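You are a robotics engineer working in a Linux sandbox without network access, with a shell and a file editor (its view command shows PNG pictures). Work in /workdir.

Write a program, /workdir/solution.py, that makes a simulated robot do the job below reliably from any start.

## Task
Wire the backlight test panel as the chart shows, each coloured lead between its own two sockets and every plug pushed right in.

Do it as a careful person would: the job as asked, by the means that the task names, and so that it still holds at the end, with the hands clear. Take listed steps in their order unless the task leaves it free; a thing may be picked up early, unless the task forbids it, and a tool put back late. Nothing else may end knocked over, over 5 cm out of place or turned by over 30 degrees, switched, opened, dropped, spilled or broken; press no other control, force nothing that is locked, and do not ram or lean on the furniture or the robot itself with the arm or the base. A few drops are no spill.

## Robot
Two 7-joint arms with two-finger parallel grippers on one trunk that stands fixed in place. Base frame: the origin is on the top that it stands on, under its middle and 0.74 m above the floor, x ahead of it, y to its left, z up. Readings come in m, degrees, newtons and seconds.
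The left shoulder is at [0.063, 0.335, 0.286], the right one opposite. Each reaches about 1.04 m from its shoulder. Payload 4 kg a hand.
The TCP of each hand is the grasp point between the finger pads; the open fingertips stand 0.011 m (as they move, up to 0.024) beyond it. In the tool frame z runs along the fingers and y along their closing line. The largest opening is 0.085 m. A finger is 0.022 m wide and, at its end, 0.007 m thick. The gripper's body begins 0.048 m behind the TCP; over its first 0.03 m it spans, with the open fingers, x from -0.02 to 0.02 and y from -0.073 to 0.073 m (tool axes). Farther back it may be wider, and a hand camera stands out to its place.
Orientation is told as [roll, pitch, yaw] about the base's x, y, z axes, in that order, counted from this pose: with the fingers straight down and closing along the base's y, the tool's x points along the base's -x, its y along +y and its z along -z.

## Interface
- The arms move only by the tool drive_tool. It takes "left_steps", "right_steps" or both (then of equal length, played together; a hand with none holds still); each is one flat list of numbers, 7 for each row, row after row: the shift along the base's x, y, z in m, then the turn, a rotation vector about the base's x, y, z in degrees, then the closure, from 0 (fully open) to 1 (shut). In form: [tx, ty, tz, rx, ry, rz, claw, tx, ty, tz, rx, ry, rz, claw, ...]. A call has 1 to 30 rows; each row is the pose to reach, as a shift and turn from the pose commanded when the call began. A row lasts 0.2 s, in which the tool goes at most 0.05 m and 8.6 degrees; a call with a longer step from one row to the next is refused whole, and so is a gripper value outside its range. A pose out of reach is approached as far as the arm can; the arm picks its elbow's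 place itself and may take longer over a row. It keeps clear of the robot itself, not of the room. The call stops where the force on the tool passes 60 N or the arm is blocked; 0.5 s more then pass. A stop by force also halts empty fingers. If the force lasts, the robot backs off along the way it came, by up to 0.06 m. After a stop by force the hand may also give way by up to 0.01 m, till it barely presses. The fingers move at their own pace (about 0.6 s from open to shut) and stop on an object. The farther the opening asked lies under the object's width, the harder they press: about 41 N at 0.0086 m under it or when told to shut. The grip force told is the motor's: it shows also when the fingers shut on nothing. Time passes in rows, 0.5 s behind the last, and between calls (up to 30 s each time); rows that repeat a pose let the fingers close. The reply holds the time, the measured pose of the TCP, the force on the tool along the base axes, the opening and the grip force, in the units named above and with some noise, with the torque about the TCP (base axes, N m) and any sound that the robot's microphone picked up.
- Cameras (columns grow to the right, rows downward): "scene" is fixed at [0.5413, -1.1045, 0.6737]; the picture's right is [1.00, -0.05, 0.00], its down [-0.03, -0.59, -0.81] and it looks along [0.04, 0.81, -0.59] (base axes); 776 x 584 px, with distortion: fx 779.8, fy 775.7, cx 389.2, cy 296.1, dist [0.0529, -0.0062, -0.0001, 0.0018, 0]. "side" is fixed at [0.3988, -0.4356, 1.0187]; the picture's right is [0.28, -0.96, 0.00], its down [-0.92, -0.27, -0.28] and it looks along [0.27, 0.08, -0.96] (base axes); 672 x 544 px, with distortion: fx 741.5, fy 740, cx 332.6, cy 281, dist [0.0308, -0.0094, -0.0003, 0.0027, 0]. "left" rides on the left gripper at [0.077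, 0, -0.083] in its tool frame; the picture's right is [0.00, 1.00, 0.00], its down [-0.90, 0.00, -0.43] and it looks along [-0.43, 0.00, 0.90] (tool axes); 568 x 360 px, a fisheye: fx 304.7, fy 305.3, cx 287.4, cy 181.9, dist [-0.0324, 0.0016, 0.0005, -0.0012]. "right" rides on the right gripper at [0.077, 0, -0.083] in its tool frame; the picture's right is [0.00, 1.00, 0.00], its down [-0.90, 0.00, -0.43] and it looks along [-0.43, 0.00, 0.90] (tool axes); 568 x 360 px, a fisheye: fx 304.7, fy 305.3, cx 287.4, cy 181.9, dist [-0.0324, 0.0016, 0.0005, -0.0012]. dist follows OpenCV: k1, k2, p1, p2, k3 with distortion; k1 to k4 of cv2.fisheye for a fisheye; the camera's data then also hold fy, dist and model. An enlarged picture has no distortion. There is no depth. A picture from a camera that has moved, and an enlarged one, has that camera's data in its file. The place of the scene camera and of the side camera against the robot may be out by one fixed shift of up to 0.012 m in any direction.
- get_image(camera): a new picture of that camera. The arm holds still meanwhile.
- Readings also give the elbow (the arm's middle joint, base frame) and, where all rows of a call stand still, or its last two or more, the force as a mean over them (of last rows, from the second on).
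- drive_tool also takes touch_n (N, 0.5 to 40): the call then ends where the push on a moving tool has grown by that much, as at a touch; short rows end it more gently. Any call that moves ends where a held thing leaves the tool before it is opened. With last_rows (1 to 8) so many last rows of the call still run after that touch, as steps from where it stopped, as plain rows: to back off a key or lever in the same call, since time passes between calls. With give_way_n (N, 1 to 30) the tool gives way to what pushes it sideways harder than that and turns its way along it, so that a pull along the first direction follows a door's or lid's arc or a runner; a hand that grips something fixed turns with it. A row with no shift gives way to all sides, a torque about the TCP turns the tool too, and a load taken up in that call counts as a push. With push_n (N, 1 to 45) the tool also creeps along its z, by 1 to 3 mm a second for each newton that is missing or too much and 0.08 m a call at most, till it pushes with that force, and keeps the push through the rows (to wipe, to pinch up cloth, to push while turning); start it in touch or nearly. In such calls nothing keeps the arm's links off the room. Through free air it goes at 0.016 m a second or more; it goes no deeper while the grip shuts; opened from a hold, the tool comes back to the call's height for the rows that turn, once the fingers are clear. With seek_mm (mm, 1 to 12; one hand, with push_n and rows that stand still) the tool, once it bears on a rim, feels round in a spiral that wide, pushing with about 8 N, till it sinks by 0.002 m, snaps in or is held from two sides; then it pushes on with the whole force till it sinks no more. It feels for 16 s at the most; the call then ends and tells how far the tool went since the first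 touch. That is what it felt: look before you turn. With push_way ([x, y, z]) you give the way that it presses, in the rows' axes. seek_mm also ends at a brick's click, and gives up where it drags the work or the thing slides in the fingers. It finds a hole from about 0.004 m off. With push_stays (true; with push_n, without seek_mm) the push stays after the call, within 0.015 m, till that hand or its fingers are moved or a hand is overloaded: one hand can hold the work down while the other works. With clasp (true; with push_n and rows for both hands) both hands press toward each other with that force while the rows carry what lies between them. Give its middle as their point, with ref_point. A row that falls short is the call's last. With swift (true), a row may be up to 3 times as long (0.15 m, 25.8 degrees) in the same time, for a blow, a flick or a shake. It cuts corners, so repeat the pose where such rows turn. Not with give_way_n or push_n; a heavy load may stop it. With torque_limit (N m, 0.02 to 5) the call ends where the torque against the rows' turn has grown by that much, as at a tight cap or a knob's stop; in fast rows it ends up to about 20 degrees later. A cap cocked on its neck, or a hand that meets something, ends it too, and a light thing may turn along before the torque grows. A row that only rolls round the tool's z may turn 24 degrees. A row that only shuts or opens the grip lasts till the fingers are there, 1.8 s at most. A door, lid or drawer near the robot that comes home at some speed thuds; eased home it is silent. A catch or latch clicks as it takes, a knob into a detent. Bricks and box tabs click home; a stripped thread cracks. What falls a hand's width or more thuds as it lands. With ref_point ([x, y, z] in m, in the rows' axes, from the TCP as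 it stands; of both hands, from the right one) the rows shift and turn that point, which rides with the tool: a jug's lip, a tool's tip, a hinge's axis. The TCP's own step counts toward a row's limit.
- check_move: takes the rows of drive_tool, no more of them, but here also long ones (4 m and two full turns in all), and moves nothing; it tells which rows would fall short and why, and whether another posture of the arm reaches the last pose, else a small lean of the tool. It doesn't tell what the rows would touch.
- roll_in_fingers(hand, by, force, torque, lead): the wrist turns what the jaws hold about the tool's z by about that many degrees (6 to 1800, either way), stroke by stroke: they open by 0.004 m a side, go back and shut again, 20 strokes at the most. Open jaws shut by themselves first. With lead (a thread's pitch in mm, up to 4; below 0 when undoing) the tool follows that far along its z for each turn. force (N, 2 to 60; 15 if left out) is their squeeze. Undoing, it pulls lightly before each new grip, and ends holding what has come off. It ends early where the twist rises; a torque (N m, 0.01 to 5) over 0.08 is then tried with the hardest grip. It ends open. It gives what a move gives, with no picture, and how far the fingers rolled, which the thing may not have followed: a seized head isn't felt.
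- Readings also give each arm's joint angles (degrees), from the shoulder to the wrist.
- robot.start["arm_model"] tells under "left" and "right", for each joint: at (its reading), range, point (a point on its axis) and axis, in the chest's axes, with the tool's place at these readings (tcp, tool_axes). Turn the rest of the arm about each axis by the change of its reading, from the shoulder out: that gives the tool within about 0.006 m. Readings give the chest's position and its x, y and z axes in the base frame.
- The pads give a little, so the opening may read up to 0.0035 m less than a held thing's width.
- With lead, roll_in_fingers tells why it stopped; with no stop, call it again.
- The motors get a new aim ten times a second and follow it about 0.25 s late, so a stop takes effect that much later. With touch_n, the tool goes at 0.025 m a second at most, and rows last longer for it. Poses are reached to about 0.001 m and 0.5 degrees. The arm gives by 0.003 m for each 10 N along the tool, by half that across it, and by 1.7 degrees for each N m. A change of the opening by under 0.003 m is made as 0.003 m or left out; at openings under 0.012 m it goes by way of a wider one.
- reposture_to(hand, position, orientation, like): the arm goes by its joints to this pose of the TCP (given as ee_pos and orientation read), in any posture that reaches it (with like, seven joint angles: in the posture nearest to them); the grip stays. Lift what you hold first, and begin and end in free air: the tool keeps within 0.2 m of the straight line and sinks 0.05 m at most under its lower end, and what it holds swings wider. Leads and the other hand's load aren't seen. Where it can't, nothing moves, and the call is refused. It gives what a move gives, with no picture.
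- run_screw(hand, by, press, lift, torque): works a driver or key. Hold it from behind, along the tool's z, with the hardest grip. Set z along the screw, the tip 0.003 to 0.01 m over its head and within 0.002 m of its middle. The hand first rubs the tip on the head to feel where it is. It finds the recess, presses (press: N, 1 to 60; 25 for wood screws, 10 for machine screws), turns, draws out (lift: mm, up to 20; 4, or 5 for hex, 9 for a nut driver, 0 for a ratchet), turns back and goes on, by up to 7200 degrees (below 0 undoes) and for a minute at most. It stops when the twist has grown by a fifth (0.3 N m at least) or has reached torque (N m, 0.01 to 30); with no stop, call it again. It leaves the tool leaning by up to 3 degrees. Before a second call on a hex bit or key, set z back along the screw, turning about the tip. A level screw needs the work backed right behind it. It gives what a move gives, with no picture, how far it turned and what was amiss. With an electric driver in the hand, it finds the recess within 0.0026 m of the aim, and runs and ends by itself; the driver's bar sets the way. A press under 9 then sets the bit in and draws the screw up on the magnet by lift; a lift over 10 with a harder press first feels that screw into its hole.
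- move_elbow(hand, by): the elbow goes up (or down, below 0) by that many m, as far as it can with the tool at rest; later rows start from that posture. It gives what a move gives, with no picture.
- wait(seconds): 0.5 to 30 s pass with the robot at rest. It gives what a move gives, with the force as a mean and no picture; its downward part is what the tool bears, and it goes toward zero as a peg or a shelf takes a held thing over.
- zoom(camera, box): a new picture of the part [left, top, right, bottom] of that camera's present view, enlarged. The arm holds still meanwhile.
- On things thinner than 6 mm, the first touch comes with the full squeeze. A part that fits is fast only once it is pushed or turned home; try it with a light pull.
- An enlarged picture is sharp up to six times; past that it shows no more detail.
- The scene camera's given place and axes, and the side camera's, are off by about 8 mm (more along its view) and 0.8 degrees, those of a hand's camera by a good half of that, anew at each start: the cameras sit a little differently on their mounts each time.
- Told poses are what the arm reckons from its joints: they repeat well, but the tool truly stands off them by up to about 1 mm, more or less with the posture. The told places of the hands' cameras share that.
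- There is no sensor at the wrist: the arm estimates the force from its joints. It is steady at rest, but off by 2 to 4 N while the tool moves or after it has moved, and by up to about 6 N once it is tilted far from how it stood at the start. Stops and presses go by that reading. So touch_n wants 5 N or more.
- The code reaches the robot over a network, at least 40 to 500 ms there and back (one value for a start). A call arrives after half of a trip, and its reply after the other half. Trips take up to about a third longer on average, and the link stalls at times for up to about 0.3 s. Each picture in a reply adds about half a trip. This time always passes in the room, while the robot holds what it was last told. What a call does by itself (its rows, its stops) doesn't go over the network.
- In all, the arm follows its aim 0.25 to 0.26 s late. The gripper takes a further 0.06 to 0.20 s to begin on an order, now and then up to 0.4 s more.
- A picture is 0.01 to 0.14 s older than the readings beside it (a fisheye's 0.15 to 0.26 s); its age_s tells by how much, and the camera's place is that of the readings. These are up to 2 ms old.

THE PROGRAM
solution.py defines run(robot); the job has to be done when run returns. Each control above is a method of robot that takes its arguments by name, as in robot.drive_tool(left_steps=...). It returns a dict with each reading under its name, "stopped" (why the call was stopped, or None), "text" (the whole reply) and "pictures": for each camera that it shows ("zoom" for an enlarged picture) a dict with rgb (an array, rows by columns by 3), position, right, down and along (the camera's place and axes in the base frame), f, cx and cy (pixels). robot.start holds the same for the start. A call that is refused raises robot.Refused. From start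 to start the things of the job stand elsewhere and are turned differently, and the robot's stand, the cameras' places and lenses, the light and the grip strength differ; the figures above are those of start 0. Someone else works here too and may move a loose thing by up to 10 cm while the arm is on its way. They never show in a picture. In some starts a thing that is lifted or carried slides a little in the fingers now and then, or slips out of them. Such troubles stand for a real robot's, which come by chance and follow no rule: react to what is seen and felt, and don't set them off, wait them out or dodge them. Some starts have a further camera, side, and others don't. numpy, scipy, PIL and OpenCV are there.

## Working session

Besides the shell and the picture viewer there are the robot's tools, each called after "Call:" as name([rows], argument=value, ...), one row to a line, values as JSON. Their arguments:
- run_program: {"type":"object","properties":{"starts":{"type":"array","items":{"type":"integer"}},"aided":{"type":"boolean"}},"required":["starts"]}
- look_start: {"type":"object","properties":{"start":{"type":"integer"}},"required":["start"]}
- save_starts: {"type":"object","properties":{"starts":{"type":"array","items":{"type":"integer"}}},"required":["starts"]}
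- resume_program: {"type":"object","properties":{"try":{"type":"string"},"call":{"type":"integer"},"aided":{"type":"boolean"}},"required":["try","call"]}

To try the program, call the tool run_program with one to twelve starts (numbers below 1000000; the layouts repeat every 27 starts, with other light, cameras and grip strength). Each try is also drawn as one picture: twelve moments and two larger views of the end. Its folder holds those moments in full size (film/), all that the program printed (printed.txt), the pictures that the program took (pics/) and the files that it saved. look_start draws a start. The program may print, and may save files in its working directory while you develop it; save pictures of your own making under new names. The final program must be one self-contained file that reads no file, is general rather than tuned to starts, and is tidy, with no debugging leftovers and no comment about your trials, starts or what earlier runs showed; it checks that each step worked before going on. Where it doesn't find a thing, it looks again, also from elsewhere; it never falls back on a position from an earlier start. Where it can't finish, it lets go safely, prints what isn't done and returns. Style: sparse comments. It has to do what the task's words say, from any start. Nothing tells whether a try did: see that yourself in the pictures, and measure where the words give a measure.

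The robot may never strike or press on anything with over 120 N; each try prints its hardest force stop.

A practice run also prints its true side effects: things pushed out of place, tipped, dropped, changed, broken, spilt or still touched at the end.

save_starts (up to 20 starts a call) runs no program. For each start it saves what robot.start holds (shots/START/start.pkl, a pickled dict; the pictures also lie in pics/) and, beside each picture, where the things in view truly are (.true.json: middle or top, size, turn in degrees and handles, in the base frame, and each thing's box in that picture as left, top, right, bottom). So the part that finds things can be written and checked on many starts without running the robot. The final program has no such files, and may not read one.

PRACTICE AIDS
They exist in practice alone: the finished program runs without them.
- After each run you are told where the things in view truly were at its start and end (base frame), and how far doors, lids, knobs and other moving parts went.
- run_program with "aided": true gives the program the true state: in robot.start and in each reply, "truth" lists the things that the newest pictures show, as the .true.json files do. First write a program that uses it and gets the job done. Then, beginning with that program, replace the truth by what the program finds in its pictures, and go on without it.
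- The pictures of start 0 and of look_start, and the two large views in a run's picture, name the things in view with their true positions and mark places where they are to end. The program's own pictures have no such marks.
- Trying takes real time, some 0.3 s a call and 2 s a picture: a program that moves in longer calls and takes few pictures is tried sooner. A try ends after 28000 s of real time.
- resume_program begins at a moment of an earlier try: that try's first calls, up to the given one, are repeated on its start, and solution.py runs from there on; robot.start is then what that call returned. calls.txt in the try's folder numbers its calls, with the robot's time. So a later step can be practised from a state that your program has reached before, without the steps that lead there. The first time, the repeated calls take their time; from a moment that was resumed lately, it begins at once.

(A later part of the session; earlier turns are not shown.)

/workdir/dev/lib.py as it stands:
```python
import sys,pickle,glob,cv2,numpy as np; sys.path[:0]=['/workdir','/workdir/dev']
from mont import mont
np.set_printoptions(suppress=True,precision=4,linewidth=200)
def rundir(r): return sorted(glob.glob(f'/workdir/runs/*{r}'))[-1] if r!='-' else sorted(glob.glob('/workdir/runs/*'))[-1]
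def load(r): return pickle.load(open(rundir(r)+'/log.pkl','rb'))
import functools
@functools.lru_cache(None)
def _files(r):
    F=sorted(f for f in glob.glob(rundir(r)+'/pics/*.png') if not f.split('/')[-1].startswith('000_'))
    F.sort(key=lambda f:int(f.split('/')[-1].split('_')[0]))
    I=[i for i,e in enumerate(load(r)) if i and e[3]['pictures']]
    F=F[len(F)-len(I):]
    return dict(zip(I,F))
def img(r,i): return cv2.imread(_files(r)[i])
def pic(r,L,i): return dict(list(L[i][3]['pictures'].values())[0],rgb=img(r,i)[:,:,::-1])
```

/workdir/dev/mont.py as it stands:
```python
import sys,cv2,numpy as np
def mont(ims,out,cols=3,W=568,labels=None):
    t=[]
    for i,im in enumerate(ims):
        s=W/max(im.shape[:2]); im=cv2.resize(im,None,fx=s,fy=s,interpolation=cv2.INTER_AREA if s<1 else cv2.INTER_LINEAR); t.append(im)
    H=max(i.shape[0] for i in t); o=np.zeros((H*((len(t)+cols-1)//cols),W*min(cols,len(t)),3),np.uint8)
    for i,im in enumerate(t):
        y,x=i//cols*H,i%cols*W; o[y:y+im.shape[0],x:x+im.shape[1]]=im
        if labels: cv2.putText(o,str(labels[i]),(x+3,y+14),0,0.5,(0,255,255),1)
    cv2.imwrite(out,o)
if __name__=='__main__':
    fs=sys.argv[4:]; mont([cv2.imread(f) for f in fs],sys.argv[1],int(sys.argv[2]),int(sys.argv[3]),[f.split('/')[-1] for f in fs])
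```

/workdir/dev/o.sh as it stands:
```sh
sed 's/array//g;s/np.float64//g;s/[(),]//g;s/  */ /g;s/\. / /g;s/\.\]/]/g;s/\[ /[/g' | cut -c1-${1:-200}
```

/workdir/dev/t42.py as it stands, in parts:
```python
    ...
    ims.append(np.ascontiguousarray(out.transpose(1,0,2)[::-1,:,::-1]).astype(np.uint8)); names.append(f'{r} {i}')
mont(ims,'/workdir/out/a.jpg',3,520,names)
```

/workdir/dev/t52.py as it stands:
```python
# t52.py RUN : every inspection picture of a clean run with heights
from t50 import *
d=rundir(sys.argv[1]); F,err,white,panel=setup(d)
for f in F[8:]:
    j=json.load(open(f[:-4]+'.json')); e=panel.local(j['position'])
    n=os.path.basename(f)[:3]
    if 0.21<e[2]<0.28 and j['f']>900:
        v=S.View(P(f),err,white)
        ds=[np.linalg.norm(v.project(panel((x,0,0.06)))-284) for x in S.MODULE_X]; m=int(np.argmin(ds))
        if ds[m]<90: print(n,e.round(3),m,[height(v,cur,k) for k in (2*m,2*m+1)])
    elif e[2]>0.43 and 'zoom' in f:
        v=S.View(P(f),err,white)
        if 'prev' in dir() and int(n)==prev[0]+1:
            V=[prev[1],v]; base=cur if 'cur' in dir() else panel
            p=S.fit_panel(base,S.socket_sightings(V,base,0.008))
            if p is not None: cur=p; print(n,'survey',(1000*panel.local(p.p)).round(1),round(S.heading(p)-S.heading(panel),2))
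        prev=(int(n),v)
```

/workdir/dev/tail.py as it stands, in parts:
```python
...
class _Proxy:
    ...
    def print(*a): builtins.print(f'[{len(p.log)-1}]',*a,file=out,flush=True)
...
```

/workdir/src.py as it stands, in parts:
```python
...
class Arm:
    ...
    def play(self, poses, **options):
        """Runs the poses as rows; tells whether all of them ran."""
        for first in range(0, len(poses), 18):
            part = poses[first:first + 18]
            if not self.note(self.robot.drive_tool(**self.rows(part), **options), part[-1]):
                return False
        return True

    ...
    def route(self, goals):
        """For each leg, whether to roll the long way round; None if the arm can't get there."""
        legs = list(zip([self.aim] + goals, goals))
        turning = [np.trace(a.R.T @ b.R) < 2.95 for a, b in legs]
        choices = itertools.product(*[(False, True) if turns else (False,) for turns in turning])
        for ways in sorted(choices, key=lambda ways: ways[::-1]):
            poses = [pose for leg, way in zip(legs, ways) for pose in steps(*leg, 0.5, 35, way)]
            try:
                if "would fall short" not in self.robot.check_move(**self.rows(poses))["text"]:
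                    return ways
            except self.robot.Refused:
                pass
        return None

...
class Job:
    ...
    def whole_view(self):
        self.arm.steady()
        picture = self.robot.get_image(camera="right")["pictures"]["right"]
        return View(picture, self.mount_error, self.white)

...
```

```bash
cd /workdir/dev; for d in ../runs/063_* ../runs/064_*; do (r=$(basename $d); python3 t52.py $r 2>&1 | grep -v survey | sed 's/np.float64//g' | python3 -c "
import sys,re
L=sys.stdin.read().splitlines(); bad=[l[:4]+l[l.rindex('[')-2:] for l in L if any(float(x)>0.55 for x in re.findall(r'\((-?[\d.]+)\)',l))]
print('$r',len(L),'views; proud:',bad)") & done; wait
python3 - <<'E'
from lib import *
D=sorted(glob.glob('/workdir/runs/06[34]_*'))
mont([cv2.imread(sorted(glob.glob(d+'/film/*.png'))[-1]) for d in D],'/workdir/out/a.jpg',4,400,[d[-3:] for d in D])
for r in ('063_start276','063_start277','063_start269','064_start294'):
    s=''.join({'drive_tool':'d','check_move':'c','wait':'','zoom':'Z','get_image':'G'}.get(l.split()[-1],'?')+(l.split()[0]+' ' if l.split()[-1]=='zoom' else '') for l in open(rundir(r)+'/calls.txt') if l[0].isdigit())
    print(r,s[s.index('Z4'):][:560])
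E
```

```text
064_start248 12 views; proud: []
063_start279 12 views; proud: []
063_start276 12 views; proud: []
064_start263 12 views; proud: []
064_start280 12 views; proud: []
064_start298 12 views; proud: []
063_start269 12 views; proud: []
064_start294 12 views; proud: []
063_start255 12 views; proud: []
063_start254 12 views; proud: []
063_start277 12 views; proud: []
064_start251 12 views; proud: []
063_start276 Z43 Z44 cdZ48 cdZ52 cddZ57 dddcdddddddcdZ72 Z73 cdGZ78 Z79 ccddddcdddddddddddddcddcdZ106 Z107 cdZ111 Z112 cdZ116 cdZ120 cddZ125 dddcddZ133 dZ136 dddddddddcdZ149 cdZ153 Z154 cdZ158 cdZ162 cddZ167 dddcdZ174 dZ177 ddddddddddcdZ191 cdZ195 Z196 cdZ200 cdZ204 cddZ209 dddcddZ217 dZ220 ddddddddddcdZ234 cdZ238 Z239 cdZ243 cdZ247 cddZ252 dddcdZ259 dZ262 dddddddddddcdZ277 cdZ281 Z282 cdZ286 cdZ290 cddZ295 ddddcddddddcdZ310 Z311 cdZ315 cdZ319 cddZ324 dddcdZ331 Z332 cdZ336 cdZ340 cddZ345 ddddcddddddddddcdZ364 Z365 cdZ369 cdZ373 cddZ378 dddcdZ385 dZ388 dddddddddddcdZ4
063_start277 Z43 Z44 cdZ48 cdZ52 cddZ57 dddcdddddddcdZ72 Z73 cdGZ78 Z79 cddddcdddddddddddddcddcdZ105 Z106 cdZ110 Z111 cdZ115 cdZ119 cddZ124 dddcdZ131 dZ134 ddddddddddcdZ148 cdZ152 Z153 cdZ157 cdZ161 cddZ166 dddcdZ173 dZ176 dddddddddddcdZ191 cdZ195 Z196 cdZ200 cdZ204 cddZ209 dddcdZ216 dZ219 ddddddddddcdZ233 cdZ237 Z238 cdZ242 cdZ246 cddZ251 dddcdZ258 dZ261 ddddddddddcdZ275 cdZ279 Z280 cdZ284 cdZ288 cddZ293 dddcdZ300 dZ303 ddddddddddcdZ317 cdZ321 Z322 cdZ326 cdZ330 cddZ335 dddcdZ342 dZ345 ddddddddddcdZ359 cdZ363 Z364 cdZ368 cdZ372 cddZ377 ddddcddddddcdZ392 Z393 cdZ397 
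063_start269 Z43 Z44 cdZ48 cdZ52 cddZ57 dddcddddddcdZ71 Z72 cdGZ77 Z78 cdZ82 cdZ86 cddZ91 dddcddddddcdZ105 Z106 cddddcdddddddddddddcddcdZ132 Z133 cdZ137 Z138 cdZ142 cdZ146 cddZ151 dddcdZ158 dZ161 ddddddddddcdZ175 cdZ179 Z180 cdZ184 cdZ188 cddZ193 dddddcdZ202 Z203 cdZ207 cdZ211 cddZ216 dddcdZ223 dZ226 ddddddddddcdZ240 cdZ244 Z245 cdZ249 cdZ253 cddZ258 dddcdZ265 dZ268 dddddddddcdZ281 cdZ285 Z286 cdZ290 cdZ294 cddZ299 dddcdZ306 dZ309 dddddddddddcdZ324 cdZ328 Z329 cdZ333 cdZ337 cddZ342 dddcddZ350 dZ353 ddddddddddcdZ367 cdZ371 Z372 cdZ376 cdZ380 cddZ385 dddcdZ392 dZ395 dd
064_start294 Z43 Z44 cdZ48 cdZ52 cddZ57 dddcdddddddcdZ72 Z73 cdGZ78 Z79 cddddcdddddddddddddcddcdZ105 Z106 cdZ110 Z111 cdZ115 cdZ119 cddZ124 dddcdZ131 dZ134 dddddddddddcdZ149 cdZ153 Z154 cdZ158 cdZ162 cddZ167 ddddcdddddddcdZ183 Z184 cdZ188 cdZ192 cddZ197 dddcdZ204 dZ207 dddddddddddcdZ222 cdZ226 Z227 cdZ231 cdZ235 cddZ240 dddcdZ247 dZ250 dddddddddddcdZ265 cdZ269 Z270 cdZ274 cdZ278 cddZ283 dddcdZ290 dZ293 ddddddddddcdZ307 cdZ311 Z312 cdZ316 cdZ320 cddZ325 dddcddZ333 dZ336 ddddddddddcdZ350 cdZ354 Z355 cdZ359 cdZ363 cddZ368 dddcdZ375 dZ378 dddddddddddcdZ393 cdZ397 Z398 cd
```

View /workdir/out/a.jpg

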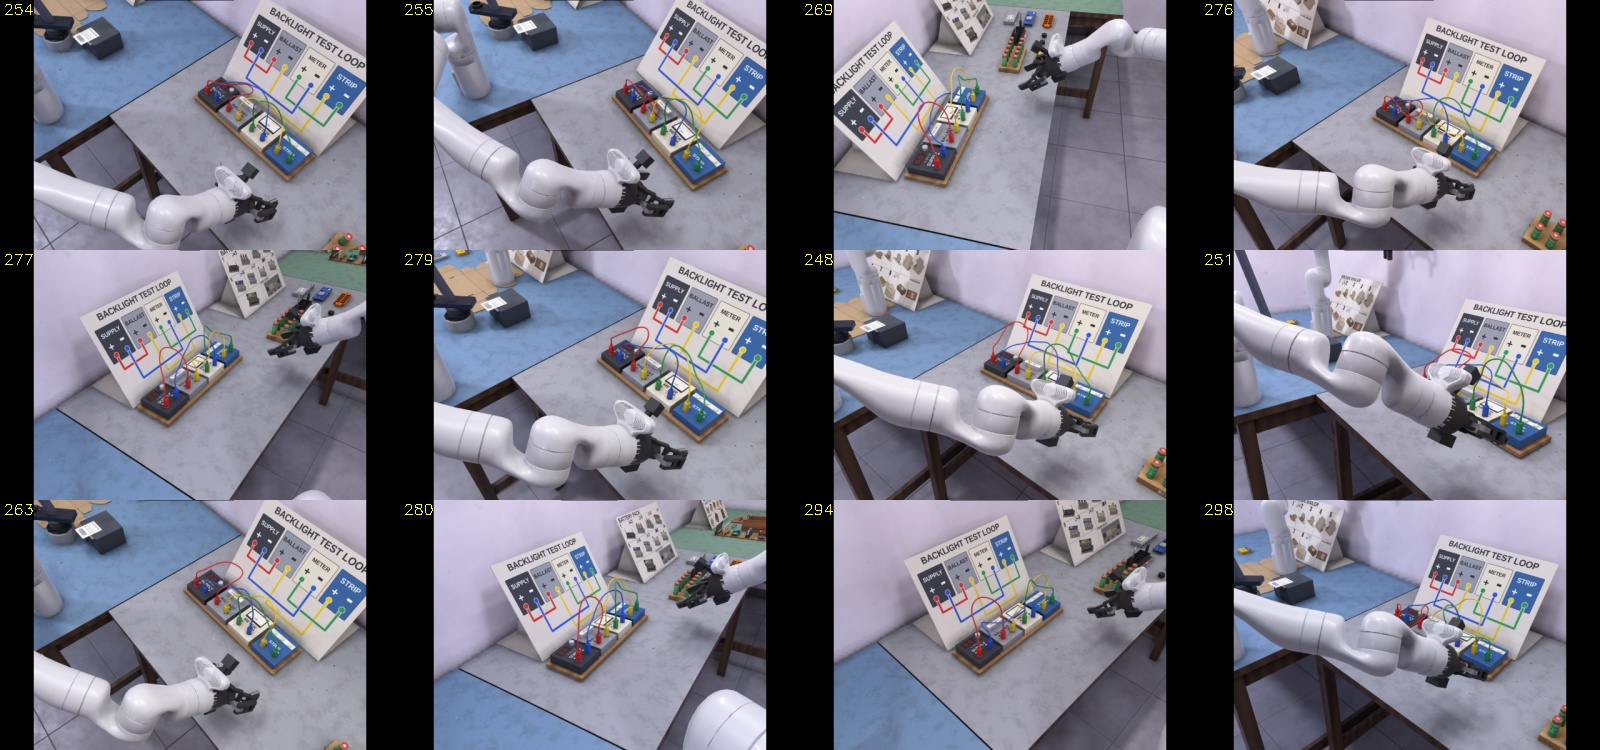

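```bash
cd /workdir && md5sum solution.py runs/063_start276/solution.py runs/064_start263/solution.py; grep -n -i -E "truth|pickle|open\(|# DEV|imread|imwrite" solution.py; grep -n -E "^(import|from) " solution.py
```

```text
26a68c37fd1ce8e46be34dd60676e6ff  solution.py
26a68c37fd1ce8e46be34dd60676e6ff  runs/063_start276/solution.py
26a68c37fd1ce8e46be34dd60676e6ff  runs/064_start263/solution.py
6:import itertools
7:from contextlib import contextmanager, suppress
9:import cv2
10:import numpy as np
11:from scipy import ndimage
12:from scipy.optimize import least_squares
13:from scipy.spatial.transform import Rotation
```

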